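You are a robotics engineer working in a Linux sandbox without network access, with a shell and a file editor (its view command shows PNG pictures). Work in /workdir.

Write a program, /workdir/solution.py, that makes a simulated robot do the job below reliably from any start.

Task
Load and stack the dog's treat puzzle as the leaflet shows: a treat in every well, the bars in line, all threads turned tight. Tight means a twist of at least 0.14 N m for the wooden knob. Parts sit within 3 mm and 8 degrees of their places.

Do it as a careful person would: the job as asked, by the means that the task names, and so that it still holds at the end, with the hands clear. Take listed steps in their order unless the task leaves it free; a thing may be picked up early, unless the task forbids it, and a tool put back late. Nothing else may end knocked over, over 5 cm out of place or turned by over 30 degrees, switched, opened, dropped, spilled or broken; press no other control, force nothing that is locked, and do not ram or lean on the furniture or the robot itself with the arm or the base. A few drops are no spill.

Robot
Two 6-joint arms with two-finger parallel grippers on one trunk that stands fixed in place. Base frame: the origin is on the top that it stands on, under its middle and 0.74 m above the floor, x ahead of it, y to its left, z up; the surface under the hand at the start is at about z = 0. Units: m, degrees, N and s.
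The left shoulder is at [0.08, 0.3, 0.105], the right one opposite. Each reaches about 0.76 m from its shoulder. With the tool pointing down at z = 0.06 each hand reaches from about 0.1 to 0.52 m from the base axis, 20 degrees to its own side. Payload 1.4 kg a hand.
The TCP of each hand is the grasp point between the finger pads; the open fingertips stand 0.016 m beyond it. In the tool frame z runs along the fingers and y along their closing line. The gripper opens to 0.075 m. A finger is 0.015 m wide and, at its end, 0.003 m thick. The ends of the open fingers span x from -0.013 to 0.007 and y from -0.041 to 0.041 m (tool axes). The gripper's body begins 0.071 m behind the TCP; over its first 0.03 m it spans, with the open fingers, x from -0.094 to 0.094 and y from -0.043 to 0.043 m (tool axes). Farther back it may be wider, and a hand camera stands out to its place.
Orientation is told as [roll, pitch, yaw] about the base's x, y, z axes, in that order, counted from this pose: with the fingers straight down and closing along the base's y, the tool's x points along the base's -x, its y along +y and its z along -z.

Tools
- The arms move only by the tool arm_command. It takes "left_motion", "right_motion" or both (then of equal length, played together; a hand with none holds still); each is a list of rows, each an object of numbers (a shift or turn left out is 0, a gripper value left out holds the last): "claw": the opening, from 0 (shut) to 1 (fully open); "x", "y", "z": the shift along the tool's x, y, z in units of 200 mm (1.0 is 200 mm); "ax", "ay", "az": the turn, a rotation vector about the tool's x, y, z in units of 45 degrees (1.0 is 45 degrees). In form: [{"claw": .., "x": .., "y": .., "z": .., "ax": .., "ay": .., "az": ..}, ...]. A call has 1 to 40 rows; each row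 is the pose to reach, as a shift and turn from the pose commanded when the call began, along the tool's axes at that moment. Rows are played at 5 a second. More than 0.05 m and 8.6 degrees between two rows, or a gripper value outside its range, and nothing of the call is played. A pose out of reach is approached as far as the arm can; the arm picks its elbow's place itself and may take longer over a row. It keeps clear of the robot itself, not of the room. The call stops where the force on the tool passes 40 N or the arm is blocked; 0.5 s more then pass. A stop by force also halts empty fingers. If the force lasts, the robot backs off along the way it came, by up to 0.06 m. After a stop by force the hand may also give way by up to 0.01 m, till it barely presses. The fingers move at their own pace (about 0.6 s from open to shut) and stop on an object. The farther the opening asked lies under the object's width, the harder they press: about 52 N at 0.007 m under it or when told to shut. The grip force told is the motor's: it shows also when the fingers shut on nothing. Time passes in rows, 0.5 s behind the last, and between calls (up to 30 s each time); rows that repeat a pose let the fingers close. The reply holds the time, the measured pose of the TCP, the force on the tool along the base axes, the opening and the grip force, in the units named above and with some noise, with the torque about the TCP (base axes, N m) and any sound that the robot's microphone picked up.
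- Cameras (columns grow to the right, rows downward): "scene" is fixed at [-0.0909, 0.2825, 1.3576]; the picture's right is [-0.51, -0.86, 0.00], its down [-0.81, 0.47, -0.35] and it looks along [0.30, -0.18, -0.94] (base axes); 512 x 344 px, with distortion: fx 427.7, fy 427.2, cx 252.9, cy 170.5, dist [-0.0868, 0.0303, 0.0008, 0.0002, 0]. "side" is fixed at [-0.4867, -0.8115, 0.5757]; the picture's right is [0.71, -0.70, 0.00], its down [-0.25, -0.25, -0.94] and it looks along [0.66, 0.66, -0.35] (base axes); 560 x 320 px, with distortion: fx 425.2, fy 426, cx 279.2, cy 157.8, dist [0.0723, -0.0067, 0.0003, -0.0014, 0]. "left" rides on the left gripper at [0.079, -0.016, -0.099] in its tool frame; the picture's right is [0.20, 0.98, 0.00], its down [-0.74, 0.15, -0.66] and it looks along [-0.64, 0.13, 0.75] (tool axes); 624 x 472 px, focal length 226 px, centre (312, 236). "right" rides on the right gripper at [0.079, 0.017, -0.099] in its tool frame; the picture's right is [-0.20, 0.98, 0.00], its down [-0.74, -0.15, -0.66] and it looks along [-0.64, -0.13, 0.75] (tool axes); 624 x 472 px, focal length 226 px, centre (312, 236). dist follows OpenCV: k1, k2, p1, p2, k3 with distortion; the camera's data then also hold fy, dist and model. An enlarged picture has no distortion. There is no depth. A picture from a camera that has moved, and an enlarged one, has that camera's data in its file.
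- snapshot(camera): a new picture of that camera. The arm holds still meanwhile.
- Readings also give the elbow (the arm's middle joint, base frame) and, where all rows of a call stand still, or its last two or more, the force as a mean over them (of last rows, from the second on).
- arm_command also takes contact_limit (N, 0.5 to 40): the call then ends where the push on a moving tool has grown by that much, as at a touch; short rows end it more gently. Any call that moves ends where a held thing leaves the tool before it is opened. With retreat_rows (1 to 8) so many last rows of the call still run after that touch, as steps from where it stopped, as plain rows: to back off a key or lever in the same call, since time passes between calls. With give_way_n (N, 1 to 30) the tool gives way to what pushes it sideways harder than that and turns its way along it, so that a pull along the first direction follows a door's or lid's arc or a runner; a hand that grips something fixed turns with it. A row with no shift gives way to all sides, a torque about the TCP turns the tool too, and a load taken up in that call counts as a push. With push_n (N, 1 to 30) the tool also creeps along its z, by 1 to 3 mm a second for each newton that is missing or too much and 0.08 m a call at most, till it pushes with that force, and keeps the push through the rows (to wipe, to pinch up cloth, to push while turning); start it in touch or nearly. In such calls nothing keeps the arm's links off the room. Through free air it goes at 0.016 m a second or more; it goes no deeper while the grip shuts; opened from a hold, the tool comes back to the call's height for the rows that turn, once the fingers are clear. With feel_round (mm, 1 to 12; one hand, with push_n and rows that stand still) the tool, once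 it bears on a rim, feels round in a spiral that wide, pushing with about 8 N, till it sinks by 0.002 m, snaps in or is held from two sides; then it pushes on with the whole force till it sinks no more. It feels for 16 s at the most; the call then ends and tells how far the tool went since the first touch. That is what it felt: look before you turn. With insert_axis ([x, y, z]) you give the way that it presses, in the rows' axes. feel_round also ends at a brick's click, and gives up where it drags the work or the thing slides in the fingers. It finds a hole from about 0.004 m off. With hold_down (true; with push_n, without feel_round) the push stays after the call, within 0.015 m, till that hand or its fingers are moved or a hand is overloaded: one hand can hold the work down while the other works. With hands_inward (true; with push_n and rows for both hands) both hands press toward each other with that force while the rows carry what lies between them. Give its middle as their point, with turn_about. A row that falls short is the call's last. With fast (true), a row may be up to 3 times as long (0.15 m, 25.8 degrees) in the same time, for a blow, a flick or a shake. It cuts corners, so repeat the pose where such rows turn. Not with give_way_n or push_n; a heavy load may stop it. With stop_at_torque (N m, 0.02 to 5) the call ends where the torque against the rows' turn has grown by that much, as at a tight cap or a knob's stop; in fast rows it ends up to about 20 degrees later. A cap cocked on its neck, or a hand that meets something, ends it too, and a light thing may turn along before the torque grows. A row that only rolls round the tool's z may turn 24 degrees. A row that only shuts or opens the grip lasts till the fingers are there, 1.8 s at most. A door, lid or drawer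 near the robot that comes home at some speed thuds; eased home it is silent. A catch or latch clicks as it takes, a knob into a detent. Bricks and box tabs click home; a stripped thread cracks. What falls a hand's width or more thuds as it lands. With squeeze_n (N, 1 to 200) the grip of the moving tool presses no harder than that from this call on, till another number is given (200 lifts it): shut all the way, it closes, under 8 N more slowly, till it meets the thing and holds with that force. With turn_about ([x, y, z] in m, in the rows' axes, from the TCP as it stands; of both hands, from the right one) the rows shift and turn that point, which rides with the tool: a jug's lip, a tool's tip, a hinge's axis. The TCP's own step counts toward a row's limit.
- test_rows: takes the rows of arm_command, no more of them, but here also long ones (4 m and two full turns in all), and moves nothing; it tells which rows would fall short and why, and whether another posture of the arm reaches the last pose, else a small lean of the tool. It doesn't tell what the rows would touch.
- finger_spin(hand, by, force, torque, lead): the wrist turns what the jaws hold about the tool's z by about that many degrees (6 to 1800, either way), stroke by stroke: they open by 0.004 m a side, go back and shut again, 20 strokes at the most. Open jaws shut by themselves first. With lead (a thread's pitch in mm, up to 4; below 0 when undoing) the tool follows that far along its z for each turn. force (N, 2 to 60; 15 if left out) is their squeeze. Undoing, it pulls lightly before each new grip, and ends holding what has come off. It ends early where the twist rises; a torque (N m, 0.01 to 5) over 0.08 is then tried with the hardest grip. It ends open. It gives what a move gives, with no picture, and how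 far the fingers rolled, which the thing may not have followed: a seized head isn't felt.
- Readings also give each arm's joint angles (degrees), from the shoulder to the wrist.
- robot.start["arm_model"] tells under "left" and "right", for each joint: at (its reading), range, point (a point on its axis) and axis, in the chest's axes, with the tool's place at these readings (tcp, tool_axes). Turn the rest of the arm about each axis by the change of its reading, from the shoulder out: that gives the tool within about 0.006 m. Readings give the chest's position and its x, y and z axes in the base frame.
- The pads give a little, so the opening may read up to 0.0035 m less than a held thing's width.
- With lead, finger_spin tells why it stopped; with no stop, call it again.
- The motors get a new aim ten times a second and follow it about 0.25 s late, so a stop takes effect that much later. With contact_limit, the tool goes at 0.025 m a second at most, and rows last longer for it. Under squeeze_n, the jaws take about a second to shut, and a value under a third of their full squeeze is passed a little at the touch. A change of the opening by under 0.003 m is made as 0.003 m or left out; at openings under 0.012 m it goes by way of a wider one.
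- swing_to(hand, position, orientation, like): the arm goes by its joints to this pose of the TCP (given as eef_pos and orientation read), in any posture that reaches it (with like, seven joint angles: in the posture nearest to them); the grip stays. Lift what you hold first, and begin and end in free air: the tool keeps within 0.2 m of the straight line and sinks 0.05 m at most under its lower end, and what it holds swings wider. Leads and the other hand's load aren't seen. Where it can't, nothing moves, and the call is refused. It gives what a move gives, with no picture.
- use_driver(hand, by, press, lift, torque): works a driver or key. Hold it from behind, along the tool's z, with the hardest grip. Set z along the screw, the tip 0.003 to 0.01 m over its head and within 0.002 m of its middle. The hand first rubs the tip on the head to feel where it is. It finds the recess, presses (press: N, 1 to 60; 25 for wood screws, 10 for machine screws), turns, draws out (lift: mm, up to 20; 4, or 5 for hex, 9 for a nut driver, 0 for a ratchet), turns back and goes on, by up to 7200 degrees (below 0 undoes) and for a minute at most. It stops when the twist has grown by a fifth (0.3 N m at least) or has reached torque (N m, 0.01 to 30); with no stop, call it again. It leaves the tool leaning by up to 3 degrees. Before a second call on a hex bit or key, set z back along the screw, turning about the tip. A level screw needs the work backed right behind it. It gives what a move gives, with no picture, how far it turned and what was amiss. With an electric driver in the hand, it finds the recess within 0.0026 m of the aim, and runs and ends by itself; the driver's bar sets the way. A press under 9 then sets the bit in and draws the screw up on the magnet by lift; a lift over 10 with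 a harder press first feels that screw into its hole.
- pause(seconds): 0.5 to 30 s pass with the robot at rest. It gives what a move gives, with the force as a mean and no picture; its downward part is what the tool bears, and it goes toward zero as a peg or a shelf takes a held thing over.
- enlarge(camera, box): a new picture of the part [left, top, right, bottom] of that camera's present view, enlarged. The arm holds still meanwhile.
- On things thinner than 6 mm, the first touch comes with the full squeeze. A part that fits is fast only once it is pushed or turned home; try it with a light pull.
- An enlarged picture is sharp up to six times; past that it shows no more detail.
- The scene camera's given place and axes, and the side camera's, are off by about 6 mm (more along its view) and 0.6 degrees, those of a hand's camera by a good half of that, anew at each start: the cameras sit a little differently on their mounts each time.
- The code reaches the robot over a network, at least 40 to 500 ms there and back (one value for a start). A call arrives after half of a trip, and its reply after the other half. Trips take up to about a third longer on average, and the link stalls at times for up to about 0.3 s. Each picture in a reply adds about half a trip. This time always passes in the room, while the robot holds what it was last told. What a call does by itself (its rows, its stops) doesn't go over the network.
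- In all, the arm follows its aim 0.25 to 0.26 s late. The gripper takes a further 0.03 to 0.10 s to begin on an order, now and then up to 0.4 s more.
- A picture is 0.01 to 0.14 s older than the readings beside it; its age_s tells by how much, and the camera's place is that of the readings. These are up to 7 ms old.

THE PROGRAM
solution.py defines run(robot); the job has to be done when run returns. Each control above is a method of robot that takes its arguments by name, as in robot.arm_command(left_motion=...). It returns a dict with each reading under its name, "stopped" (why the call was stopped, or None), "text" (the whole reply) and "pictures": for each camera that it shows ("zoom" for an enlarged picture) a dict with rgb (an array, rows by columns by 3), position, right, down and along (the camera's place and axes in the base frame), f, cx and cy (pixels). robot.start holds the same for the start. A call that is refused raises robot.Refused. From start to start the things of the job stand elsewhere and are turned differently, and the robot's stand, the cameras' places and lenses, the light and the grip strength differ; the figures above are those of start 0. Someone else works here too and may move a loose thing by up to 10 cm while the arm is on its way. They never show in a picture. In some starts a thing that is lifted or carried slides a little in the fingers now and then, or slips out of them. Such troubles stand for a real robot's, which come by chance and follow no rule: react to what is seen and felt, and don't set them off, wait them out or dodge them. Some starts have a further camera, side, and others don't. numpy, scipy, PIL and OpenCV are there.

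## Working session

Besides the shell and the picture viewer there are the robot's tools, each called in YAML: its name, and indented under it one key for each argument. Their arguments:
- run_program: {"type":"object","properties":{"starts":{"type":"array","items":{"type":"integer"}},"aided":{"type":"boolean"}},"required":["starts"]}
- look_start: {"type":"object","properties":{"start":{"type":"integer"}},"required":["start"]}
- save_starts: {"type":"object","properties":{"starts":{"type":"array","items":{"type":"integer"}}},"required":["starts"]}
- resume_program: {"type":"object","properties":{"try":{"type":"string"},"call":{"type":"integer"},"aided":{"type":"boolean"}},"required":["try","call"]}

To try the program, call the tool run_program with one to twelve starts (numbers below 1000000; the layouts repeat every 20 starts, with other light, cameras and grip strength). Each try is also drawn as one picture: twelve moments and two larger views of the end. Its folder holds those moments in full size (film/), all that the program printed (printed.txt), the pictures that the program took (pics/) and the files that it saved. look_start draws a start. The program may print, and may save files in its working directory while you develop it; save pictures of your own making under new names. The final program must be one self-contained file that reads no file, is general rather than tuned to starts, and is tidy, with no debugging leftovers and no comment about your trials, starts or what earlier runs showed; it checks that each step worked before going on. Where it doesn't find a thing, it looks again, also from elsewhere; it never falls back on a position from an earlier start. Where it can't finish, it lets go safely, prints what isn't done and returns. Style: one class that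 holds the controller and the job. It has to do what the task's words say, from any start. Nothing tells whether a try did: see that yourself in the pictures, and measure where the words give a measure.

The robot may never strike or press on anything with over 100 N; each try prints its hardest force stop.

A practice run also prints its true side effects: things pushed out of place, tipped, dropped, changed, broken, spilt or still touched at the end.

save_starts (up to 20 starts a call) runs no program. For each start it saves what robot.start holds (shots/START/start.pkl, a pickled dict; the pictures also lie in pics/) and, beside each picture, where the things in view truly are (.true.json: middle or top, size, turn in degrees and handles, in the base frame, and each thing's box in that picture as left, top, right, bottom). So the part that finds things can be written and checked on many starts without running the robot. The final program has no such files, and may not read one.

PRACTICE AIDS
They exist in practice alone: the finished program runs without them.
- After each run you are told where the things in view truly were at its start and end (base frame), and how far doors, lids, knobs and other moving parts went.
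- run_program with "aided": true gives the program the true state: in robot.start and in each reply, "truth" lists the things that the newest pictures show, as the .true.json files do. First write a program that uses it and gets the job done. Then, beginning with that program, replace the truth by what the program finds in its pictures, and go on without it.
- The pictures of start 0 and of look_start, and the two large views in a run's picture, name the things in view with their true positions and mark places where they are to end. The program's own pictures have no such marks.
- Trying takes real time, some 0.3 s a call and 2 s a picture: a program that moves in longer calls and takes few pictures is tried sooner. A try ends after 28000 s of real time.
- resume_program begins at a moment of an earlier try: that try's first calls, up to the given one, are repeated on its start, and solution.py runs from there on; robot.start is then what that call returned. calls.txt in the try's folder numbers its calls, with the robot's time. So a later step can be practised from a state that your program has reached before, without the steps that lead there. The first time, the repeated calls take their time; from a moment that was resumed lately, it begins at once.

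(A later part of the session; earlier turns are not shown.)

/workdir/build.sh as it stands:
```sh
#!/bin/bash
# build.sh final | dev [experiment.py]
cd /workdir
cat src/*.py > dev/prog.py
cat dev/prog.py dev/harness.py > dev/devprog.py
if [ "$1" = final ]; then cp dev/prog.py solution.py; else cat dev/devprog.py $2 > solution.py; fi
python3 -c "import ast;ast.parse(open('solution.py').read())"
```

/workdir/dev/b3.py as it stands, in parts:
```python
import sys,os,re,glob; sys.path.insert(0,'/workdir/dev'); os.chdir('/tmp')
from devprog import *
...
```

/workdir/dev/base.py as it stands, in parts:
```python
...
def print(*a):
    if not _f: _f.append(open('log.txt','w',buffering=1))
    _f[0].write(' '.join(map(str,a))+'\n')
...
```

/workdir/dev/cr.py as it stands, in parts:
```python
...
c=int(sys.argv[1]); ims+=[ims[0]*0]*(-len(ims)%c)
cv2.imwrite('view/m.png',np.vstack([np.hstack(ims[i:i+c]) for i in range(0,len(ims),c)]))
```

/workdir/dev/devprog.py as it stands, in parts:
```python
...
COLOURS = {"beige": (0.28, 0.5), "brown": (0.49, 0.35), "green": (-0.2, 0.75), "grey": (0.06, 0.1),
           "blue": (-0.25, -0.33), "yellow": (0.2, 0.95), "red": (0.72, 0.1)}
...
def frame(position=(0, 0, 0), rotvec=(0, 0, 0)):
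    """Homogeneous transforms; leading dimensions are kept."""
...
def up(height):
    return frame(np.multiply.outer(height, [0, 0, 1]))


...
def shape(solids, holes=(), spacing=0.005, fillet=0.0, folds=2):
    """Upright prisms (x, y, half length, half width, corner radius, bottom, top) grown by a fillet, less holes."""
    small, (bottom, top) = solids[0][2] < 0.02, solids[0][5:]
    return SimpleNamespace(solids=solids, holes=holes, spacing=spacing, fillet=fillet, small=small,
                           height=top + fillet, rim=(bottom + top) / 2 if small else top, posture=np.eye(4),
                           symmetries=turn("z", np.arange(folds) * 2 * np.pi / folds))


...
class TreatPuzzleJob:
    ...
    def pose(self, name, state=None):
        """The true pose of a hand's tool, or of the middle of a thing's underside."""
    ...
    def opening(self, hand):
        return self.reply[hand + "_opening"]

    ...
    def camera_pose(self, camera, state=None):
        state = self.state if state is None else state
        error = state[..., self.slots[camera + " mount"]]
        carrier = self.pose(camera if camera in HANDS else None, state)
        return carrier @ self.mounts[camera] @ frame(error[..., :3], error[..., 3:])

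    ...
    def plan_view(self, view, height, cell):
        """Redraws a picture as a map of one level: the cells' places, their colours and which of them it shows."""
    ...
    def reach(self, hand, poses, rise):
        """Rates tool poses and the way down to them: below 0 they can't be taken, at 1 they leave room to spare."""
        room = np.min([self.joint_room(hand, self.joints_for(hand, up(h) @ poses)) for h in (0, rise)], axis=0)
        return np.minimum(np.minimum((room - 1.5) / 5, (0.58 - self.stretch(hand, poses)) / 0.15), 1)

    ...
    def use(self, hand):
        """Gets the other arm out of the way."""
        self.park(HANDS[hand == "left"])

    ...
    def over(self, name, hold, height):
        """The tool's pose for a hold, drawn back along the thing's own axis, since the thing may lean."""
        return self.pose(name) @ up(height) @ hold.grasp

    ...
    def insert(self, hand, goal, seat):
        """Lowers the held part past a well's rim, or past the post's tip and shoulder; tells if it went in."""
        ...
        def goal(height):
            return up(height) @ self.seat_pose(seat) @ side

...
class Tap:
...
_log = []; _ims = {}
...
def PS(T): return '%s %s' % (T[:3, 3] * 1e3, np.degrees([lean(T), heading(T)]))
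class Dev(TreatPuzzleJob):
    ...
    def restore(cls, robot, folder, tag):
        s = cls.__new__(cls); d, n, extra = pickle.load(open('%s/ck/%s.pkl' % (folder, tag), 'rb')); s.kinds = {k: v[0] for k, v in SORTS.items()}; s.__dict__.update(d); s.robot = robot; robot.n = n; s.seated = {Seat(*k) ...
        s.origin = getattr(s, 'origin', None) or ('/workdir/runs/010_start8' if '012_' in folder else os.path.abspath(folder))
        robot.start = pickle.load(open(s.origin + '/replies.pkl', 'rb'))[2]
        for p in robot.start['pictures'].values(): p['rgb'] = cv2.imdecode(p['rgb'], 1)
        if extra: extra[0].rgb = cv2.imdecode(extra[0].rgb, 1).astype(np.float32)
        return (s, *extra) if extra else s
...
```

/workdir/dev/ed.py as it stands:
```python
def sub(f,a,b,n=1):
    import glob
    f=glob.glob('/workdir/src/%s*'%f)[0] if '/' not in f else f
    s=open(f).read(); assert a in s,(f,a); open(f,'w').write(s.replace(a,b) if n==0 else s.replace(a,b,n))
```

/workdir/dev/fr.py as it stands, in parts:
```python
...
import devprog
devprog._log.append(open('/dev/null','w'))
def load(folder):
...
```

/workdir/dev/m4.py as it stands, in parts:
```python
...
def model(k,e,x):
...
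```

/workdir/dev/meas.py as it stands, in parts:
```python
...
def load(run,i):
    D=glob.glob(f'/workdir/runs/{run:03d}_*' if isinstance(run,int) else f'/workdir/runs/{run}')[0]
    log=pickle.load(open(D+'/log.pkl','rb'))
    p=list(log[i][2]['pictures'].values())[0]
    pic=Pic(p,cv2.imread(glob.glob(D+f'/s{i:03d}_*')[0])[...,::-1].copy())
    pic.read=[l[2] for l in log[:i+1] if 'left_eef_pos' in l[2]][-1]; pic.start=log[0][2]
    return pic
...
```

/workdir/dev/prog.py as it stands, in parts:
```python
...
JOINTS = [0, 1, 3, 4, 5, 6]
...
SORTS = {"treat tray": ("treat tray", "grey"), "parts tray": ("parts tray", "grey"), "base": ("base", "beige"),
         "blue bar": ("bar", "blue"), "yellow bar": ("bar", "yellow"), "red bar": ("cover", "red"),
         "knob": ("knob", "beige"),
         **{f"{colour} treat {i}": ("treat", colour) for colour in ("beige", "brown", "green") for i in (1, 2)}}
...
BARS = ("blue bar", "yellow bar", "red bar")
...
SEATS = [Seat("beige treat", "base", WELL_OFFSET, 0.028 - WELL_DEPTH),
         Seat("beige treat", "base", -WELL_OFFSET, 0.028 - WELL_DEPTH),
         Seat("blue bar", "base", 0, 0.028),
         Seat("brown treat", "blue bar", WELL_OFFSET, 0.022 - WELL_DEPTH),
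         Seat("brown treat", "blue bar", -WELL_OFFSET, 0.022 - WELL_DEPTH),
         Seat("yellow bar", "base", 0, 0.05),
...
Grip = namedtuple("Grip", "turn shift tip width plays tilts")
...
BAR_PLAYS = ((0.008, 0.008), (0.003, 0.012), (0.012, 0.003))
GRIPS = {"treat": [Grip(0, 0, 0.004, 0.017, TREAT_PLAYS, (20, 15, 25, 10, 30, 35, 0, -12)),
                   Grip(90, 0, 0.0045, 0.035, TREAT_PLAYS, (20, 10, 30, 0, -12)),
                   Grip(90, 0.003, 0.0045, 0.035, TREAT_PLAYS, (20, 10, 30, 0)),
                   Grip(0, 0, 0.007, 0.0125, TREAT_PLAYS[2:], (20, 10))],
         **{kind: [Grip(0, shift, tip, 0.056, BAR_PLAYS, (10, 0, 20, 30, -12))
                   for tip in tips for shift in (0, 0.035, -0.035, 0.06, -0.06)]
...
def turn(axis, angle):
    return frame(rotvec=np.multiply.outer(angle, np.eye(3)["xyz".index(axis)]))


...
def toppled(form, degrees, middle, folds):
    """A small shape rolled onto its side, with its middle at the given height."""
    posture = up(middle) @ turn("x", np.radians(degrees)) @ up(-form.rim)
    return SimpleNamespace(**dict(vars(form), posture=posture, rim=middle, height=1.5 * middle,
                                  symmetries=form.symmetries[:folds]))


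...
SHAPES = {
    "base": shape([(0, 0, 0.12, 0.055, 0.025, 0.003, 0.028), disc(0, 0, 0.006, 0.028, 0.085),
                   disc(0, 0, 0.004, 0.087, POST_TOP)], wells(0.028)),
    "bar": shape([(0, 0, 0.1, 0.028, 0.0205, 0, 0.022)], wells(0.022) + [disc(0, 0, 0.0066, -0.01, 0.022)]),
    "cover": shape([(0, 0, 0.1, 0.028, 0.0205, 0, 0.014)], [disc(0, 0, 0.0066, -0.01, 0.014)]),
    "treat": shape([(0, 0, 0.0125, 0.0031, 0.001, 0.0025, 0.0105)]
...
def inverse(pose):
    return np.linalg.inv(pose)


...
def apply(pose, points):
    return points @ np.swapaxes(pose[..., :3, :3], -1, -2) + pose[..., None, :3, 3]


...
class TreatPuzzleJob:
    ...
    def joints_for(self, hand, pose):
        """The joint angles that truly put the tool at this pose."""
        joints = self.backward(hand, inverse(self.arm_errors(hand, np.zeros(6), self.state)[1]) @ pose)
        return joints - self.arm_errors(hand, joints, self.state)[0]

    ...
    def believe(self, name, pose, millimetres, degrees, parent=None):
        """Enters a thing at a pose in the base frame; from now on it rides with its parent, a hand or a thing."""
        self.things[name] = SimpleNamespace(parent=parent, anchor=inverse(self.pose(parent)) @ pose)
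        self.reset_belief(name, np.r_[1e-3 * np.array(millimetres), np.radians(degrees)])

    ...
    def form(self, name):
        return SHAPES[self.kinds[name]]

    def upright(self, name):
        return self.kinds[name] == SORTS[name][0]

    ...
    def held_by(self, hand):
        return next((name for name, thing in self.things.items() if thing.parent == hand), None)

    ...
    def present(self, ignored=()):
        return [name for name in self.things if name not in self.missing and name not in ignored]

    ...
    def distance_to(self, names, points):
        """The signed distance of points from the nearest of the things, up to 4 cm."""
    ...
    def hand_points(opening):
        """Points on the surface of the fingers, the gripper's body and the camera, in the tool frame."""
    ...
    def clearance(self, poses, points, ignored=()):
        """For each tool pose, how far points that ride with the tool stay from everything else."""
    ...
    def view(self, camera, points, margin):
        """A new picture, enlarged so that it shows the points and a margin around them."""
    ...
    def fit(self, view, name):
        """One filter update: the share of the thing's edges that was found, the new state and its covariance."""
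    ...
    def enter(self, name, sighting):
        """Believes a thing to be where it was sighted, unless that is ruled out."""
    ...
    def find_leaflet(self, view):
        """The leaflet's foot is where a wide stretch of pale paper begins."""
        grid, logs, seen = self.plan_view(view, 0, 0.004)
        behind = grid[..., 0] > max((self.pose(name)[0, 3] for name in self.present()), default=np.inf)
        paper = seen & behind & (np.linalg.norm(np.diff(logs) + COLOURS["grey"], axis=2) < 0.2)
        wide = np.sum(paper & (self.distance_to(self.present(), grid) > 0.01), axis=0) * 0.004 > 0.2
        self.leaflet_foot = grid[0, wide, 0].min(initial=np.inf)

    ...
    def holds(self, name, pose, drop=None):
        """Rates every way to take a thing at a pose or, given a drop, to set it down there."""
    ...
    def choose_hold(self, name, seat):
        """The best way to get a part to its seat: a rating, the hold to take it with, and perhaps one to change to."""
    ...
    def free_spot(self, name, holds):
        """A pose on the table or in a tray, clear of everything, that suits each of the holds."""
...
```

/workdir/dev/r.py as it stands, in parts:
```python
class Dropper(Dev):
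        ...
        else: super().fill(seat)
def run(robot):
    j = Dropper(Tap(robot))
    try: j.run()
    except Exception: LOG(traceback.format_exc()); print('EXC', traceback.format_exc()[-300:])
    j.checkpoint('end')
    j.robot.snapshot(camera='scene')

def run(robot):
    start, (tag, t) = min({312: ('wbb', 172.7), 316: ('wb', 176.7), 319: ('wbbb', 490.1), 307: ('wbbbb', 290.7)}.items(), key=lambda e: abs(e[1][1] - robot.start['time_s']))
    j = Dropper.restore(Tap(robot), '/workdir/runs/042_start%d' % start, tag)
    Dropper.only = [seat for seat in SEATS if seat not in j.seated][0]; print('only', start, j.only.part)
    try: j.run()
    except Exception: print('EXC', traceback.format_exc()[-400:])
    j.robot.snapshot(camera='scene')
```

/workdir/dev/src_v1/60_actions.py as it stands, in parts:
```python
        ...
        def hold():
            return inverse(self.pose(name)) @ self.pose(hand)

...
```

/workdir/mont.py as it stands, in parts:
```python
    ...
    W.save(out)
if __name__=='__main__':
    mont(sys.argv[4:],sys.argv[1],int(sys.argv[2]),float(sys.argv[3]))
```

```bash
cd /workdir && cp -r src dev/src_051 && cat dev/d6.py | head -40; for r in 042_start303 042_start305 045_start312 046_start316; do echo $r; grep -E "checkpoint w|TROUBLE|DROP" runs/$r/log.txt | cut -c1-120 | head -12; done; ls runs/041_start303
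```

```text
from d1 import *
np.set_printoptions(precision=2)
for folder in sorted(glob.glob('runs/018*'))[int(sys.argv[1])::2]:
    out=folder[9:]; t=time.time(); D=[]
    for k,(j,v,T) in enumerate(views(folder)):
        v.logs=np.log(v.rgb+5); j.view_of=lambda *a: v
        if k==0:
            large=[n for n in SORTS if not j.form(n).small]; T=T0=T+j.robot.start['truth']
            for n in large[:3]: out+=' %s %s'%(n[:6],np.array([s.score for s in j.sightings(v,SORTS[n][0]) if s.sort==SORTS[n]][:2]))
            D+=j.search(v,large); j.find_leaflet(v); out+='\n   missing large %s leaflet %.3f'%(j.missing&set(large),j.leaflet_foot-[t for t in T if t['name']=='leaflet'][0]['centre'][0])
        elif v.camera=='scene': D+=j.search(v,SORTS)
    E=[]
    for n in j.things:
        P=j.pose(n); c=min([t for t in T0 if all(w in t['name'].split() for w in n.split() if not w.isdigit())],key=lambda t:np.linalg.norm(t['centre']-P[:3,3]))
        E.append(np.r_[(P[:2,3]-c['centre'][:2])*1e3,(P[2,3]-c['foot_top_z'][0])*1e3,wrap(np.degrees(heading(P))-c['yaw'],90)*(n!='knob'),np.degrees(lean(P))])
        if abs(E[-1][:2]).max()>30 or abs(E[-1][2])>1: out+=' BAD %s %s %s'%(n,P[:3,3]*1e3,c['centre'])
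    E=np.array(E); E[:,:2]-=np.median(E[:,:2],0)
    print(out,'missing',j.missing,[(n,round(s.score,2)) for n,s in D if n in j.missing][:4],'maxerr',abs(E).max(0),'%.0fs'%(time.time()-t))
042_start303
== checkpoint w call 0
= TROUBLE the beige treat 2 isn't where it should be @ 42 ['fill', 'fill', 'bring', 'pick', 'approach', 'lose']
== checkpoint w call 42
= DROP blue bar 0.88 [337.9 137.3 100.5] [ 0.4 -0.7] @ 88
= TROUBLE drop @ 90 ['fill', 'fill', 'bring', 'place', 'place', 'travel', 'follow']
== checkpoint w call 90
= DROP yellow bar 0.98 [324.9 112.9 106.9] [  0.3 -11.3] @ 184
= TROUBLE drop @ 186 ['fill', 'fill', 'bring', 'place', 'place', 'travel', 'follow']
== checkpoint w call 186
= TROUBLE the yellow bar can't be found @ 226 ['fill', 'fill']
== checkpoint w call 226
= TROUBLE the yellow bar can't be found @ 269 ['fill', 'fill']
042_start305
== checkpoint w call 0
= DROP blue bar 0.83 [357.  180.9  97.2] [ 1.3 -7. ] @ 62
= TROUBLE drop @ 64 ['fill', 'fill', 'bring', 'place', 'place', 'travel', 'follow']
== checkpoint w call 64
= DROP yellow bar 1.02 [349.1 141.6 109.2] [  0.2 -24.3] @ 158
= TROUBLE drop @ 160 ['fill', 'fill', 'bring', 'place', 'place', 'travel', 'follow']
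== checkpoint w call 160
= TROUBLE the yellow bar can't be found @ 198 ['fill', 'fill']
== checkpoint w call 198
= TROUBLE the yellow bar can't be found @ 235 ['fill', 'fill']
== checkpoint w call 235
= TROUBLE the yellow bar can't be found @ 272 ['fill', 'fill']
045_start312
== checkpoint w call 82
= TROUBLE the blue bar isn't in the fingers @ 97 ['fill', 'fill', 'bring', 'pick', 'take', 'check_grip']
== checkpoint w call 97
= TROUBLE the blue bar can't be found @ 140 ['fill', 'fill']
== checkpoint w call 140
= TROUBLE the blue bar can't be found @ 181 ['fill', 'fill']
== checkpoint w call 181
= TROUBLE the blue bar can't be found @ 222 ['fill', 'fill']
== checkpoint w call 222
= TROUBLE the blue bar can't be found @ 263 ['fill', 'fill']
== checkpoint w call 263
= TROUBLE the blue bar can't be found @ 304 ['fill', 'fill']
046_start316
== checkpoint w call 72
= TROUBLE the blue bar isn't in the fingers @ 86 ['fill', 'fill', 'bring', 'pick', 'take', 'check_grip']
== checkpoint w call 86
= TROUBLE no hold suits the blue bar @ 111 ['fill', 'fill', 'bring', 'pick']
== checkpoint w call 111
= TROUBLE no hold suits the blue bar @ 134 ['fill', 'fill', 'bring', 'pick']
== checkpoint w call 134
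= TROUBLE the blue bar can't be found @ 178 ['fill', 'fill']
== checkpoint w call 178
= TROUBLE the blue bar can't be found @ 222 ['fill', 'fill']
== checkpoint w call 222
= TROUBLE the blue bar can't be found @ 266 ['fill', 'fill']
calls.txt
film
film.png
pics
printed.txt
solution.py
```

```bash
cd /workdir && python3 - <<'EOF'
import sys; sys.path.insert(0,'dev')
from ed import sub
sub('50','''    def space(self, poses, opening, rise, name):
        """Rates in the same way the room that the open hand has beside the thing that it goes for."""
        way = up(np.linspace(0, rise, 5)) @ poses[..., None, :, :]
''','''    def space(self, poses, opening, way_out, name):
        """Rates in the same way the room that the open hand has beside the thing that it goes for."""
        way = frame(np.linspace(0, way_out, 5)) @ poses[..., None, :, :]
''')
sub('50','''                spaces.append(np.minimum(self.space(tools, grip.width + sum(play), rise, name) - blocked,
                                         1 if drop else np.interp(min(play), (0.0005, 0.004, 0.0075), (0, 0.9, 1))))
''','''                outside = self.space(tools, grip.width + sum(play), rise * pose[:3, 2], name) - blocked
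                inside = 1 if drop else np.interp(min(play), (0.0005, 0.004, 0.0075), (0, 0.9, 1))
                spaces.append(np.minimum(outside, inside))
''')
sub('60','''        self.use(hand)
        space = self.space(self.over(name, hold, 0), hold.opening, height, name)
''','''        way_out = height * self.pose(name)[:3, 2]
        space = self.space(self.over(name, hold, 0), hold.opening, way_out, name)
        self.use(hand)
''')
sub('60','hold.opening, height, name) > space','hold.opening, way_out, name) > space')
sub('60','''        eases = np.minimum(self.reach(hand, tools, drop), self.space(tools, self.opening(hand), drop, name) + 0.3)
''','''        spaces = self.space(tools, self.opening(hand), drop * goal[:3, 2], name)
        eases = np.minimum(self.reach(hand, tools, drop), spaces + 0.3)
''')
EOF
grep -n "self.space(" src/*.py | wc -l; ./build.sh dev
cat > dev/u1.py <<'EOF'
import sys; sys.path.insert(0,'/workdir/dev')
import devprog; from devprog import *
devprog._log.append(open('/dev/null','w')); Dev.save_fits=False
def replies(folder):
    f=open(folder+'/replies.pkl','rb')
    while True:
        try: yield pickle.load(f)
        except EOFError: return
def mkview(j,p,camera='scene'):
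    rgb=cv2.GaussianBlur(cv2.imdecode(p['rgb'],1).astype(np.float32),(0,0),.8)
    return SimpleNamespace(camera=camera,pose=j.camera_pose(camera),rgb=rgb,logs=np.log(rgb+5),size=np.array(rgb.shape[1::-1]),focal=p['f'],centre=np.array([p['cx'],p['cy']])-.5,n=0)
def last_overview(folder):
    j=Dev.restore(SimpleNamespace(),folder,'end' if os.path.exists(folder+'/ck/end.pkl') else 'wb')
    R=[(kw,r) for n,kw,r in replies(folder) if n=='enlarge' and kw['camera']=='scene']
    w=max(kw['box'][2]-kw['box'][0] for kw,r in R)
    r=[r for kw,r in R if kw['box'][2]-kw['box'][0]>.9*w][-1]; j.robot.truth=r.get('truth')
    return j,mkview(j,r['pictures']['zoom'])
CASES=[('042_start303','yellow bar'),('042_start305','yellow bar'),('045_start312','blue bar'),('046_start316','blue bar')]
if __name__=='__main__':
    ims=[]
    for f,name in CASES:
        j,v=last_overview('runs/'+f)
        grid,logs,seen=j.plan_view(v,0.028,0.002)
        D=np.linalg.norm(np.diff(logs)[...,None,:]+np.array(list(COLOURS.values())),axis=-1).argmin(-1)
        pal=np.array([[0,0,0]]*4+[[255,80,0],[0,255,255],[0,0,255]],np.uint8)
        ims.append(np.hstack([np.clip(np.exp(logs)[...,::-1]*1.3,0,255).astype(np.uint8),pal[D]])[150:])
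        print([t for t in j.robot.truth if name.split()[0] in t['name']])
    cv2.imwrite('view/m.png',np.vstack([np.hstack(ims[:2]),np.hstack(ims[2:])]))
EOF
python3 dev/u1.py
```

```text
4
[{'name': 'yellow treat bar', 'centre': [0.333, 0.147, 0.028], 'size': [0.2, 0.056, 0.022], 'yaw': 169.0, 'tilt': 90, 'foot_top_z': [0.0, 0.056]}]
[{'name': 'yellow treat bar', 'centre': [0.358, 0.173, 0.028], 'size': [0.2, 0.056, 0.022], 'yaw': 154.0, 'tilt': 90, 'foot_top_z': [0.0, 0.056]}]
[{'name': 'blue treat bar', 'centre': [0.286, 0.038, 0.028], 'size': [0.2, 0.056, 0.022], 'yaw': 27.0, 'tilt': 90, 'foot_top_z': [0.0, 0.056]}]
[{'name': 'blue treat bar', 'centre': [0.273, 0.129, 0.028], 'size': [0.2, 0.056, 0.022], 'yaw': -159.0, 'tilt': 90, 'foot_top_z': [0.0, 0.056]}]Traceback (most recent call last):
  File "/workdir/dev/u1.py", line 28, in <module>
    cv2.imwrite('view/m.png',np.vstack([np.hstack(ims[:2]),np.hstack(ims[2:])]))
                                                           ~~~~~~~~~^^^^^^^^^
    return _nx.concatenate(arrs, 1, dtype=dtype, casting=casting)
           ~~~~~~~~~~~~~~~^^^^^^^^^^^^^^^^^^^^^^^^^^^^^^^^^^^^^^^
ValueError: all the input array dimensions except for the concatenation axis must match exactly, but along dimension 0, the array at index 0 has size 378 and the array at index 1 has size 379
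```

View /workdir/view/m.png

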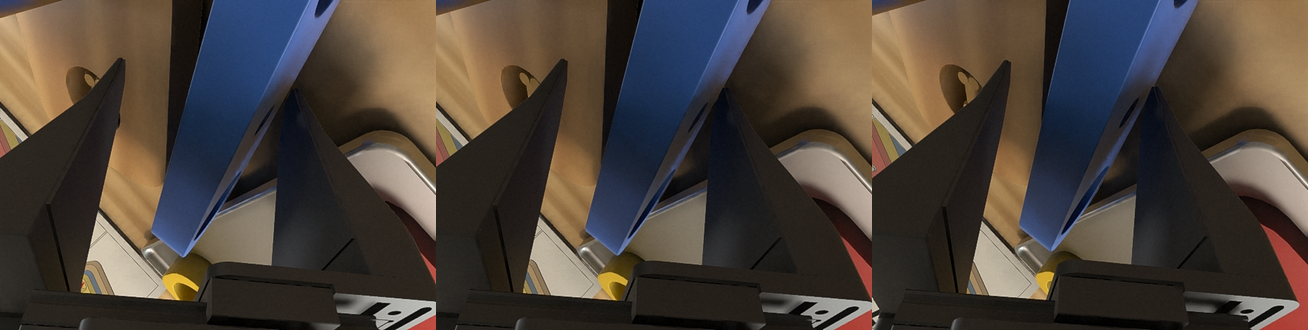

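```bash
cd /workdir && sed -i 's/\[150:\])/[150:500,:250*2])/' dev/u1.py && python3 dev/u1.py >/dev/null
```

```text
(no output)
```

View /workdir/view/m.png

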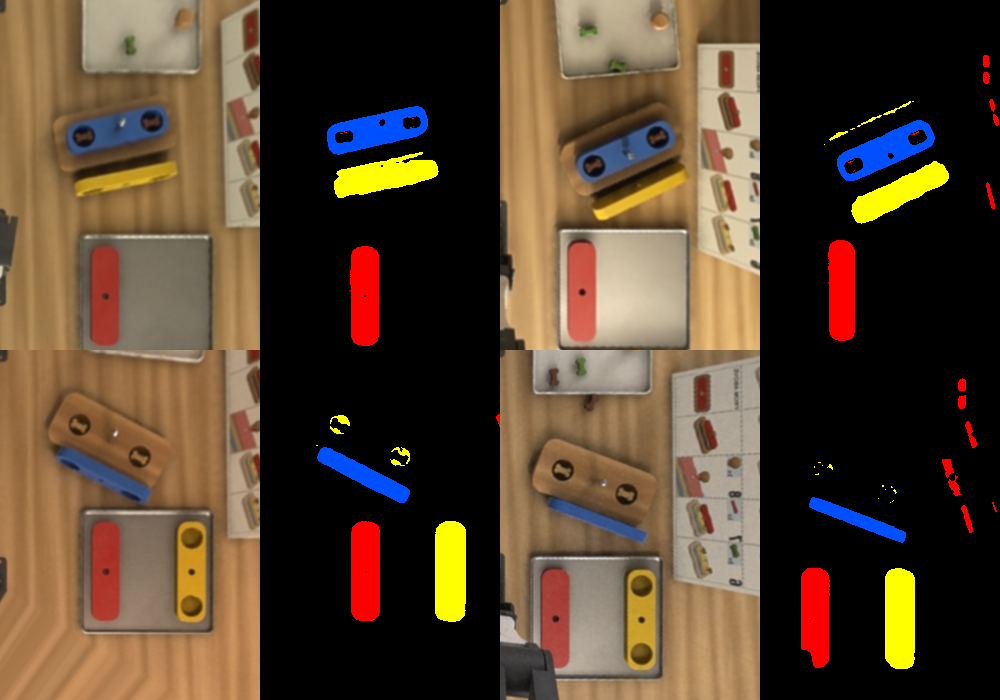

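```bash
cd /workdir && python3 - <<'EOF'
import sys; sys.path.insert(0,'dev')
from ed import sub
sub('00','''            for kind, tip in (("toppled treat", 0.0045), ("toppled knob", 0.009))}}
RIGHTING_TURN = np.radians(57)
''','''            for kind, tip in (("toppled treat", 0.0045), ("toppled knob", 0.009))},
         **{kind: [Grip(0, shift, 0.038, width, BAR_PLAYS, (10, 0, 20, 30, -12)) for shift in (0, 0.025, -0.025)]
            for kind, width in (("toppled bar", 0.022), ("toppled cover", 0.014))}}
# By how many degrees a toppled part is tipped, how far it then falls aside, and how high its middle is before that.
RIGHTING = {"treat": (57, 0, 0.0095), "knob": (57, 0, 0.026), "bar": (40, 0.018, 0.0285), "cover": (40, 0.015, 0.026)}
''')
sub('00','''    """A small shape rolled onto its side, with its middle at the given height."""
    posture = up(middle) @ turn("x", np.radians(degrees)) @ up(-form.rim)
''','''    """A shape rolled onto its side, with its middle at the given height."""
    posture = up(middle) @ turn("x", np.radians(degrees)) @ up(-np.mean(form.solids[0][5:]))
''')
sub('00','''0.0194, folds=1)
''','''0.0194, folds=1)
SHAPES["toppled bar"] = toppled(SHAPES["bar"], 90, 0.028, folds=1)
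SHAPES["toppled cover"] = toppled(SHAPES["cover"], 90, 0.028, folds=1)
''')
sub('10','''            limits=np.radians(model["range"])[JOINTS].T, joints=joints, command=tool, load=np.zeros(6), source=None)
''','''            limits=np.radians(model["range"])[JOINTS].T, joints=joints, command=tool, load=np.zeros(6),
            source=None, least_opening=0)
''')
sub('60','''        return self.opening(hand) > GRIPS[SORTS[self.held_by(hand)][0]][0].width * 0.55
''','''        return self.opening(hand) > self.arms[hand].least_opening
''')
sub('60','''        self.believe(name, frame(closing''','''        self.arms[hand].least_opening = 0.55 * GRIPS[self.kinds[name]][0].width
        self.believe(name, frame(closing''')
sub('60','''        middle = self.pose(name) @ up(self.form(name).rim) @ turn("x", np.sign(hold.grasp[1, 2]) * RIGHTING_TURN)
        self.kinds[name] = SORTS[name][0]
        self.believe(name, middle @ up(-self.form(name).rim - 0.003), [1, 1, 1], [1, 1, 1], hold.hand)
''','''        degrees, aside, height = RIGHTING[SORTS[name][0]]
        tipping = turn("x", np.radians(-degrees if hold.grasp[1, 2] < -0.1 else degrees))
        landing = self.pose(name) @ up(self.form(name).rim) @ tipping @ frame([0, aside, -height])
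        self.kinds[name] = SORTS[name][0]
        self.believe(name, landing, [1, 1, 1], [1, 1, 1], hold.hand)
''')
sub('40','''    def ground(self, points, ignored):''','''    def sighting_on_edge(self, view, name):
        """A bar that slid off the puzzle may stand on a long side, underside to the puzzle; its colour tells where."""
        kind, colour = "toppled " + SORTS[name][0], SORTS[name][1]
        grid, logs, seen = self.plan_view(view, SHAPES[kind].rim, 0.002)
        tints = -np.diff(logs)
        nearest = np.argmin([np.linalg.norm(tints - tint, axis=2) for tint in COLOURS.values()], axis=0)
        blobs = label(seen & (nearest == list(COLOURS).index(colour)) & (grid[..., 0] < self.leaflet_foot))[0]
        blob = blobs == np.bincount(blobs.ravel(), blobs.ravel() > 0).argmax()
        vividness = np.linalg.norm(tints[blob] - COLOURS["beige"], axis=1)
        points = grid[blob][vividness > 0.65 * np.percentile(vividness, 80)]
        middle, along = points.mean(axis=0), np.linalg.eigh(np.cov(points.T))[1][:, -1]
        poses = frame(middle) @ turn("z", np.arctan2(along[1], along[0]) + np.array([0, np.pi]))
        pose = poses[np.argmax((inverse(poses) @ self.pose("base"))[:, 1, 3])]
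        return SimpleNamespace(view=view, kind=kind, colour=colour, score=0.7, place=middle,
                               pose=inverse(self.camera_pose(view.camera)) @ pose)

    def ground(self, points, ignored):''')
sub('00','import distance_transform_edt','import distance_transform_edt, label')
sub('40','''        self.find_leaflet(overview)
        for middle''','''        self.find_leaflet(overview)
        doubtful += [(name, self.sighting_on_edge(overview, name)) for name in self.missing if self.stray_bar(name)]
        for middle''')
sub('40','8 if name in BARS and name in self.last_seen else','8 if self.stray_bar(name) else')
sub('40','if name not in BARS or name not in self.last_seen:','if not (self.stray_bar(name) and self.upright(name)):')
sub('10','''    @staticmethod
    def nudged''','''    def stray_bar(self, name):
        return name in BARS and name in self.last_seen

    @staticmethod
    def nudged''')
EOF
./build.sh dev
cat > dev/u2.py <<'EOF'
from u1 import *
for f,name in CASES:
    j,v=last_overview('runs/'+f); j.missing.add(name)
    s=j.sighting_on_edge(v,name); t=[t for t in j.robot.truth if name.split()[0] in t['name']][0]; tb=[t for t in j.robot.truth if 'base' in t['name']][0]
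    off=(j.pose('base')[:3,3]-tb['centre'])*[1,1,0]
    print(f,'blob err',(s.place-t['centre']-off)*1e3, 'enter',j.enter(name,s),PS(j.pose(name)),t['yaw'],j.missing)
    q,st,c=j.fit(v,name); j.state=st; P=j.pose(name)@up(.028); print('  q %.2f'%q,(P[:3,3]-t['centre']-off)*1e3,PS(j.pose(name)))
    j.missing.discard(name)
    seat=[s for s in SEATS if s.part==name][0]; r,h,_=j.choose_hold(name,seat); print('  hold %.2f'%r,h.key[1:],h.opening)
    d,a,ht=RIGHTING['bar']; L=j.pose(name)@up(.028)@turn('x',np.radians(d))@frame([0,a,-ht]); h=h._replace(grasp=inverse(L)@j.pose(name)@h.grasp); j.kinds[name]='bar'
    sp=j.free_spot(name,[h]); T=sp@j.form(name).symmetries@h.grasp; print('  spot',PS(sp),j.reach(h.hand,T,.04),j.clearance(T,j.hand_points(h.opening),[name])*1e3)
EOF
python3 dev/u2.py
```

```text
042_start303 blob err [ 0.7 -1.5 -0. ] enter True [330.7 145.    0. ] [  0. 169.] 169.0 {'yellow bar'}
  q 0.64 [ 0.5  0.8 -0. ] [330.  147.8  -0. ] [  1.3 168.7]
  hold -4.85 ('right', Grip(turn=0, shift=0, tip=0.038, width=0.022, plays=((0.008, 0.008), (0.003, 0.012), (0.012, 0.003)), tilts=(10, 0, 20, 30, -12)), 10) 0.038
  spot [ 160. -110.    0.] [ 0. 80.] [ 1.  -1.6] [21.8 21.8]
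042_start305 blob err [ 6.2 -3.8 -0. ] enter True [365.5 168.3   0. ] [  0.  155.7] 154.0 {'yellow bar'}
  q 0.99 [ 1.  -1.9  0.6] [358.8 170.8   0.6] [  3.  155.5]
  hold -4.81 ('right', Grip(turn=0, shift=0, tip=0.038, width=0.022, plays=((0.008, 0.008), (0.003, 0.012), (0.012, 0.003)), tilts=(10, 0, 20, 30, -12)), 10) 0.038
  spot [ 340. -330.    0.] [0. 0.] [ 1.  -4.6] [21.8 21.8]
045_start312 blob err [ 1.2 -1.3 -0. ] enter True [286.5  39.2   0. ] [   0. -153.] 27.0 {'blue bar'}
  q 0.83 [-0.1 -0.7 -0.2] [284.7  39.6  -0.2] [   0.9 -153.1]
  hold 0.96 ('left', Grip(turn=0, shift=0, tip=0.038, width=0.022, plays=((0.008, 0.008), (0.003, 0.012), (0.012, 0.003)), tilts=(10, 0, 20, 30, -12)), 10) 0.038
  spot [160. 130.   0.] [  0. 100.] [-7.2  1. ] [21.8 21.8]
046_start316 blob err [ 2.8  0.9 -0. ] enter True [274.7 128.3   0. ] [   0.  -159.1] -159.0 {'blue bar'}
  q 0.95 [1.8 2.4 0.5] [273.3 129.7   0.5] [   1.  -158.9]
  hold 0.88 ('left', Grip(turn=0, shift=0, tip=0.038, width=0.022, plays=((0.008, 0.008), (0.003, 0.012), (0.012, 0.003)), tilts=(10, 0, 20, 30, -12)), -12) 0.038
  spot [280. 330.   4.] [ 0. 80.] [ 1.  -2.3] [21.8 21.8]
```

```bash
cd /workdir && python3 - <<'EOF'
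import sys; sys.path.insert(0,'dev')
from ed import sub
sub('40','''        doubtful += [(name, self.sighting_on_edge(overview, name)) for name in self.missing if self.stray_bar(name)]
''','''        doubtful += [(name, self.sighting_on_edge(overview, name)) for name in sorted(self.missing)
                     if self.stray_bar(name) and "base" in self.things]
''')
s=open('dev/r.py').read()
s=s[:s.rindex('def run(robot):')]+'''def run(robot):
    C = []
    for folder, call, tag in CASES:
        t = [float(l.split()[1]) for l in open('/workdir/runs/%s/calls.txt' % folder) if l.split()[0] == str(call)][0]
        C.append((abs(t - robot.start['time_s']), folder, tag))
    _, folder, tag = min(C)
    j = Dropper.restore(Tap(robot), '/workdir/runs/' + folder, tag)
    for a in j.arms.values(): a.__dict__.setdefault('least_opening', 0.03)
    Dropper.only = [seat for seat in SEATS if seat not in j.seated][0]; print('TEST of one seat only:', folder, j.only.part)
    try: j.run()
    except Exception: print('EXC', traceback.format_exc()[-400:])
    j.robot.snapshot(camera='scene')
MOST_SETBACKS = 3
CASES = [('042_start303', 186, 'wbbb'), ('042_start305', 160, 'wbb'), ('045_start312', 97, 'wb'), ('046_start316', 86, 'wb')]
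'''
open('dev/r.py','w').write(s)
EOF
./build.sh dev dev/r.py; grep -E "^186 " runs/042_start303/calls.txt; grep -E "^160 " runs/042_start305/calls.txt; grep -E "^97 " runs/045_start312/calls.txt;  grep -E "^86 " runs/046_start316/calls.txt; ls runs/042_start30[35]/ck | grep -v ^f | tr '\n' ' '
```

```text
186 357.8 s arm_command
160 375.5 s arm_command
97 198.9 s arm_command
86 207.0 s arm_command
runs/042_start303/ck: end.pkl s0.pkl s1.pkl s1b.pkl s2.pkl s2b.pkl s3.pkl s4.pkl s5.pkl s5b.pkl s5bb.pkl s5bbb.pkl s5bbbb.pkl s5bbbbb.pkl w.pkl wb.pkl wbb.pkl wbbb.pkl wbbbb.pkl wbbbbb.pkl wbbbbbb.pkl wbbbbbbb.pkl  runs/042_start305/ck: end.pkl s0.pkl s1.pkl s2.pkl s2b.pkl s3.pkl s4.pkl s5.pkl s5b.pkl s5bb.pkl s5bbb.pkl s5bbbb.pkl s5bbbbb.pkl w.pkl wb.pkl wbb.pkl wbbb.pkl wbbbb.pkl wbbbbb.pkl wbbbbbb.pkl 
```

resume_program:
  try: "045_start312"
  call: 97
  aided: true

```text
start 312: the program ran to its end; ended at 330 s after 63 calls; force stops 0; side effects: none; picture: runs/052_start312/film.png
truly, at the start (base frame, m): treat puzzle base middle [0.299, -0.03, 0.049], turned 29.0 degrees; beige dog treat middle [0.406, -0.252, 0.011], turned -71.0 degrees; beige dog treat middle [0.305, -0.373, 0.011], turned -4.0 degrees; blue treat bar middle [0.38, 0.23, 0.015], turned -90.0 degrees; brown dog treat middle [0.318, -0.321, 0.011], turned 31.0 degrees; brown dog treat middle [0.297, -0.264, 0.011], turned -168.0 degrees; yellow treat bar middle [0.465, 0.23, 0.015], turned -90.0 degrees; green dog treat middle [0.337, -0.441, 0.007], turned 33.0 degrees; green dog treat middle [0.391, -0.38, 0.011], turned -178.0 degrees; red cover bar middle [0.295, 0.23, 0.011], turned -90.0 degrees; wooden knob middle [0.464, -0.3, 0.02], turned 96.0 degrees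; dog treat tray middle [0.382, -0.309, 0.007], turned -84.0 degrees; puzzle parts tray middle [0.38, 0.23, 0.007], turned -90.0 degrees; leaflet middle [0.639, -0.051, 0.133], turned -91.0 degrees
truly, at the end (base frame, m): treat puzzle base middle [0.299, -0.031, 0.049], turned 28.0 degrees; beige dog treat middle [0.238, -0.063, 0.018], turned 29.0 degrees; beige dog treat middle [0.36, 0.001, 0.018], turned 28.0 degrees; blue treat bar middle [0.3, -0.032, 0.039], turned 28.0 degrees; brown dog treat middle [0.318, -0.321, 0.011], turned 31.0 degrees; brown dog treat middle [0.297, -0.264, 0.011], turned -168.0 degrees; yellow treat bar middle [0.465, 0.23, 0.015], turned -90.0 degrees; green dog treat middle [0.337, -0.441, 0.007], turned 33.0 degrees; green dog treat middle [0.391, -0.38, 0.011], turned -178.0 degrees; red cover bar middle [0.295, 0.23, 0.011], turned -90.0 degrees; wooden knob middle [0.464, -0.3, 0.02], turned 96.0 degrees; puzzle parts tray middle [0.38, 0.23, 0.007], turned -90.0 degrees; dog treat tray middle [0.382, -0.309, 0.007], turned -84.0 degrees
TEST of one seat only: 045_start312 blue bar
The puzzle is loaded, in line and tight.
```

resume_program:
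  try: "042_start305"
  call: 160
  aided: true

```text
start 305: the program ran to its end; ended at 488 s after 63 calls; force stops 0; side effects: none; picture: runs/053_start305/film.png
truly, at the start (base frame, m): treat puzzle base middle [0.324, 0.09, 0.049], turned -24.0 degrees; beige dog treat middle [0.382, -0.107, 0.011], turned 12.0 degrees; beige dog treat middle [0.236, -0.233, 0.011], turned 155.0 degrees; blue treat bar middle [0.33, 0.38, 0.015], turned -90.0 degrees; brown dog treat middle [0.327, -0.242, 0.011], turned -159.0 degrees; brown dog treat middle [0.302, -0.167, 0.011], turned 81.0 degrees; yellow treat bar middle [0.415, 0.38, 0.015], turned -90.0 degrees; green dog treat middle [0.319, -0.076, 0.011], turned -164.0 degrees; green dog treat middle [0.259, -0.145, 0.011], turned -7.0 degrees; red cover bar middle [0.245, 0.38, 0.011], turned -90.0 degrees; wooden knob middle [0.398, -0.166, 0.02], turned 85.0 degrees; puzzle parts tray middle [0.33, 0.38, 0.007], turned -90.0 degrees; dog treat tray middle [0.316, -0.159, 0.007], turned -95.0 degrees; leaflet middle [0.58, 0.09, 0.133], turned -90.0 degrees
truly, at the end (base frame, m): treat puzzle base middle [0.324, 0.09, 0.049], turned -24.0 degrees; beige dog treat middle [0.262, 0.118, 0.018], turned -24.0 degrees; beige dog treat middle [0.387, 0.063, 0.018], turned 156.0 degrees; blue treat bar middle [0.325, 0.09, 0.039], turned 156.0 degrees; brown dog treat middle [0.263, 0.117, 0.04], turned 155.0 degrees; brown dog treat middle [0.388, 0.063, 0.04], turned 156.0 degrees; yellow treat bar middle [0.358, 0.173, 0.028], turned 154.0 degrees; green dog treat middle [0.319, -0.076, 0.011], turned -164.0 degrees; green dog treat middle [0.259, -0.145, 0.011], turned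 -7.0 degrees; red cover bar middle [0.245, 0.38, 0.011], turned -90.0 degrees; wooden knob middle [0.398, -0.166, 0.02], turned 85.0 degrees; puzzle parts tray middle [0.33, 0.38, 0.007], turned -90.0 degrees
TEST of one seat only: 042_start305 yellow bar
Setback: no hold suits the yellow bar
Setback: no hold suits the yellow bar
Setback: no hold suits the yellow bar
Not done: placing a yellow bar, placing a green treat, placing a green treat, placing a red bar, placing a knob, tightening the knob.
```

```bash
cd /workdir && grep -v "  mv" runs/052_start312/log.txt | sed 's/  */ /g' | cut -c1-150 | sed -n 10,45p; echo; grep -v "  mv" runs/053_start305/log.txt | sed 's/  */ /g' | cut -c1-150 | sed -n 1,32p
```

```text
 leaflet foot 0.548 []
 enter blue bar toppled bar scene 0.70 [286.4 39.2 0. ] [ 0. -153.]vs truth [ 0.4 1.2 -17. ] yaw -0.0 tilt 90
 enter blue bar toppled bar scene 0.70 [286.4 39.2 0. ] [ 0. -153.]vs truth [ 0.4 1.2 -17. ] yaw -0.0 tilt 90
 see 118 l blue bar 242 q=0.91 [285.5 40.3 0.4] [ 0.2 -152.8] moved [-1.1 1.3 0.3] vs truth [ -0.5 2.3 -16.6] yaw 0.2 tilt 90
 enter blue bar toppled bar scene 0.70 [286.4 39.2 0. ] [ 0. -153.]vs truth [ 0.4 1.2 -17. ] yaw -0.0 tilt 90
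 see 118 l blue bar 242 q=0.91 [285.5 40.3 0.3] [ 0.2 -152.8] moved [-1.1 1.3 0.3] vs truth [ -0.5 2.3 -16.7] yaw 0.2 tilt 90
== checkpoint s2 call 118
 plan blue bar 0.97 left ease 0.97 turn 0/0 tilt 10 op 0.038 0.1s
> set_upright blue bar @ 118 t 229.1
> pick blue bar @ 118 t 229.1
 plan blue bar 0.97 left ease 0.97 turn 0/0 tilt 10 op 0.038 0.1s
 plan blue bar 0.97 left ease 0.97 turn 0/0 tilt 10 op 0.038 0.1s
> approach blue bar @ 118 t 229.1
 see 120 l blue bar 215 q=0.65 [286.2 39.2 0.2] [ 0.2 -152.8] moved [ 0.9 -1.6 -0.1] vs truth [ 0.1 1.2 -16.8] yaw 0.2 tilt 90
 see 120 l parts tray 20 q=0.00 [375.8 232.6 0. ] [0. 0.2] moved [0. 0. 0.] vs truth [-4.2 2.6 0. ] yaw -89.8 tilt 0
 see 122 l blue bar 241 q=0.89 [284.9 40.8 0.1] [ 0.1 -152.7] moved [-0.6 0.5 -0.2] vs truth [ -1.1 2.8 -16.9] yaw 0.3 tilt 90
 plan blue bar 0.95 left ease 0.95 turn 0/0 tilt 0 op 0.038 0.1s
> approach blue bar @ 122 t 240.5
 see 124 l blue bar 226 q=0.62 [286.4 39.2 0.2] [ 0.1 -152.8] moved [ 1.8 -2. 0. ] vs truth [ 0.4 1.2 -16.8] yaw 0.2 tilt 90
 see 124 l parts tray 25 q=0.16 [375.8 232.5 -0. ] [0. 0.2] moved [ 0.3 -0.8 -0.3] vs truth [-4.2 2.5 -0. ] yaw -89.8 tilt 0
 see 126 l blue bar 239 q=0.87 [284.7 40.7 0.6] [ 0.2 -152.8] moved [-0.2 -0.1 0.5] vs truth [ -1.3 2.7 -16.4] yaw 0.2 tilt 90
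 plan blue bar 0.92 left ease 0.92 turn 0/0 tilt 20 op 0.038 0.1s
> approach blue bar @ 126 t 251.1
 see 128 l blue bar 205 q=0.71 [285.7 40.2 0.3] [ 0.1 -152.8] moved [ 1.2 -0.8 -0.5] vs truth [ -0.3 2.2 -16.7] yaw 0.2 tilt 90
 see 128 l parts tray 13 q=0.00 [375.8 232.6 0. ] [0. 0.2] moved [0. 0. 0.] vs truth [-4.2 2.6 0. ] yaw -89.8 tilt 0
> take blue bar @ 128 t 256.4
 grip 131 l 0 -> 0.0216 60.4
> free_spot blue bar @ 132 t 263.5
> put_down left @ 132 t 263.5
 grip 138 l 0.0376 -> 0.0378 0.1
> pick blue bar @ 139 t 276.7
 plan blue bar 1.09 right ease 1.00 turn 0/0 tilt 10 op 0.072 0.4s
 plan blue bar 1.09 right ease 1.00 turn 0/0 tilt 10 op 0.072 0.4s
> approach blue bar @ 139 t 276.7
 see 142 r blue bar 182 q=0.90 [156.2 110.5 0.1] [ 0.3 -99.4] moved [-4.3 0.6 1.3] vs truth [0.2 0.4 0.1] yaw 0.6 tilt 0
> take blue bar @ 142 t 293.0

== checkpoint w call 160
> let_go @ 160 t 375.5
 grip 161 l 0.01 -> 0.01 0.0
> survey @ 161 t 377.4
 see 163 s treat tray 146 q=1.00 [ 317.2 -160.8 -0.1] [ 0. 174.9] moved [ 0. 0.1 -0.1] 
 see 164 s parts tray 174 q=0.75 [328.9 378.4 -0.1] [ 0. -0.] moved [-0.8 0.6 -0. ] vs truth [-1.1 -1.6 -0.1] yaw 90.0 tilt 0
 see 165 s base 243 q=0.84 [325.3 89.1 -0.3] [ 0.1 155.7] moved [ 0. 0.2 -0.1] vs truth [ 1.3 -1. 0.2] yaw -0.3 tilt 0
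 see 165 s blue bar 210 q=0.97 [325.6 88.6 27.7] [ 0.1 -24.1] moved [-0.1 -0.1 0.2] vs truth [ 0.6 -1.4 -0.3] yaw -0.1 tilt 0
 see 166 s red bar 110 q=0.91 [245.9 379. 3.8] [ 0.1 90. ] moved [ 0. 0.1 -0.1] vs truth [ 0.9 -1. -0.2] yaw -0.0 tilt 0
 leaflet foot 0.488 []
 enter yellow bar toppled bar scene 0.70 [365.8 168.1 0. ] [ 0. 155.6]vs truth [ 7.8 -4.9 -17. ] yaw 1.6 tilt 90
 enter yellow bar toppled bar scene 0.70 [365.8 168.1 0. ] [ 0. 155.6]vs truth [ 7.8 -4.9 -17. ] yaw 1.6 tilt 90
 see 179 l yellow bar 132 q=0.95 [361.9 172.1 -1.1] [ 1.7 154.5] moved [-4.5 4.2 -1.2] vs truth [ 3.8 -1.2 -18.1] yaw 0.5 tilt 90
 enter yellow bar toppled bar scene 0.70 [365.8 168.1 0. ] [ 0. 155.6]vs truth [ 7.8 -4.9 -17. ] yaw 1.6 tilt 90
 see 179 l yellow bar 132 q=0.93 [362.9 172.1 -0.5] [ 2.1 154.5] moved [-3.3 4.2 -0.6] vs truth [ 4.7 -1.3 -17.5] yaw 0.5 tilt 90
== checkpoint s5 call 179
 plan yellow bar -4.81 right ease -4.81 turn 0/0 tilt 10 op 0.038 0.1s
> set_upright yellow bar @ 179 t 408.2
> pick yellow bar @ 179 t 408.2
 plan yellow bar -4.81 right ease -4.81 turn 0/0 tilt 10 op 0.038 0.1s
 see 181 l yellow bar 132 q=0.88 [362.9 172.5 -0.4] [ 2.1 154.4] moved [0.2 0.6 0.1] vs truth [ 4.7 -0.9 -17.4] yaw 0.4 tilt 90
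 plan yellow bar -4.81 right ease -4.81 turn 0/0 tilt 10 op 0.038 0.1s
= TROUBLE no hold suits the yellow bar @ 181 ['fill', 'fill', 'bring', 'set_upright', 'pick']
== checkpoint w call 181
> let_go @ 181 t 411.2
> survey @ 181 t 411.2
 see 183 s treat tray 146 q=1.00 [ 317.2 -160.5 -0.1] [ 0. 174.9] moved [-0. 0. -0.1] 
 see 184 s parts tray 174 q=0.79 [328.5 379.4 -0.1] [ 0. -0.] moved [-0.1 0.7 -0. ] vs truth [-1.5 -0.6 -0.1] yaw 90.0 tilt 0
 see 185 s base 243 q=0.85 [325.2 89.3 -0.3] [ 0.1 155.7] moved [ 0.1 0. -0.1] vs truth [ 1.2 -0.8 0.2] yaw -0.3 tilt 0
 see 185 s blue bar 201 q=0.95 [325.5 88.8 27.7] [ 0.1 -24.1] moved [-0.1 -0. 0.1] vs truth [ 0.5 -1.2 -0.3] yaw -0.1 tilt 0
 see 186 s red bar 110 q=0.91 [245.6 379.2 3.8] [ 0.1 90. ] moved [ 0. 0. -0.1] vs truth [ 0.6 -0.8 -0.2] yaw 0.0 tilt 0
 leaflet foot 0.488 []
```

```bash
cd /workdir && cat > dev/u3.py <<'EOF'
from u1 import *
j=Dev.restore(SimpleNamespace(),'runs/053_start305','s5'); name='yellow bar'
for h in sorted(j.holds(name,j.pose(name)),key=lambda h:-h.ease)[:3]+[h for h in j.holds(name,j.pose(name)) if h.hand=='left'][:2]:
    T=j.pose(name)@h.grasp; P=apply(T,j.hand_points(h.opening))
    print('%.2f'%h.ease,h.hand,h.key[3],{n:round(j.distance_to([n],P).min()*1e3) for n in j.present([name]) if j.distance_to([n],P).min()<.03},j.reach(h.hand,T,.035),np.degrees(j.joints_for(h.hand,T)))
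print(np.degrees(j.arms['left'].limits))
EOF
python3 dev/u3.py
```

```text
-4.81 right 10 {'base': 15} -4.771630096118217 [ 57.5  69.6  13.6  97.3  77.2 -98.3]
-4.82 right 0 {'base': 16} -4.771630096118217 [ 60.8  70.   13.6  95.7  87.2 -94.8]
-4.85 right 20 {'base': 15} -4.771630096118217 [  54.1   70.    13.6   99.4   67.3 -102.2]
-12.68 left 10 {'base': 15} -12.613481531865073 [ 25.2  11.6 106.7  69.4  92.7 179.6]
-12.63 left 0 {'base': 16} -12.545054804974693 [ 25.1   2.3 118.2  57.2  92.6 179.2]
[[-148.  -88.    2.  -88.    2. -118.]
 [ 173.  118.  175.   88.  178.  118.]]
```

```bash
cd /workdir && python3 - <<'EOF'
import sys; sys.path.insert(0,'dev')
from ed import sub
sub('00','''[Grip(0, shift, 0.038, width, BAR_PLAYS, (10, 0, 20, 30, -12)) for shift in (0, 0.025, -0.025)]
''','''[Grip(angle, shift, 0.038, width, BAR_PLAYS, BAR_TILTS)
                   for angle in (0, 180) for shift in (0, 0.025, -0.025)]
''')
sub('00','0.056, BAR_PLAYS, (10, 0, 20, 30, -12))','0.056, BAR_PLAYS, BAR_TILTS)')
sub('00','''GRIPS = {''','''BAR_TILTS = (10, 0, 20, 30, -12)
GRIPS = {''')
sub('30','0.7 if name in BARS else','0.7 if name in BARS and self.upright(name) else')
EOF
./build.sh dev dev/r.py
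```

```text
(no output)
```

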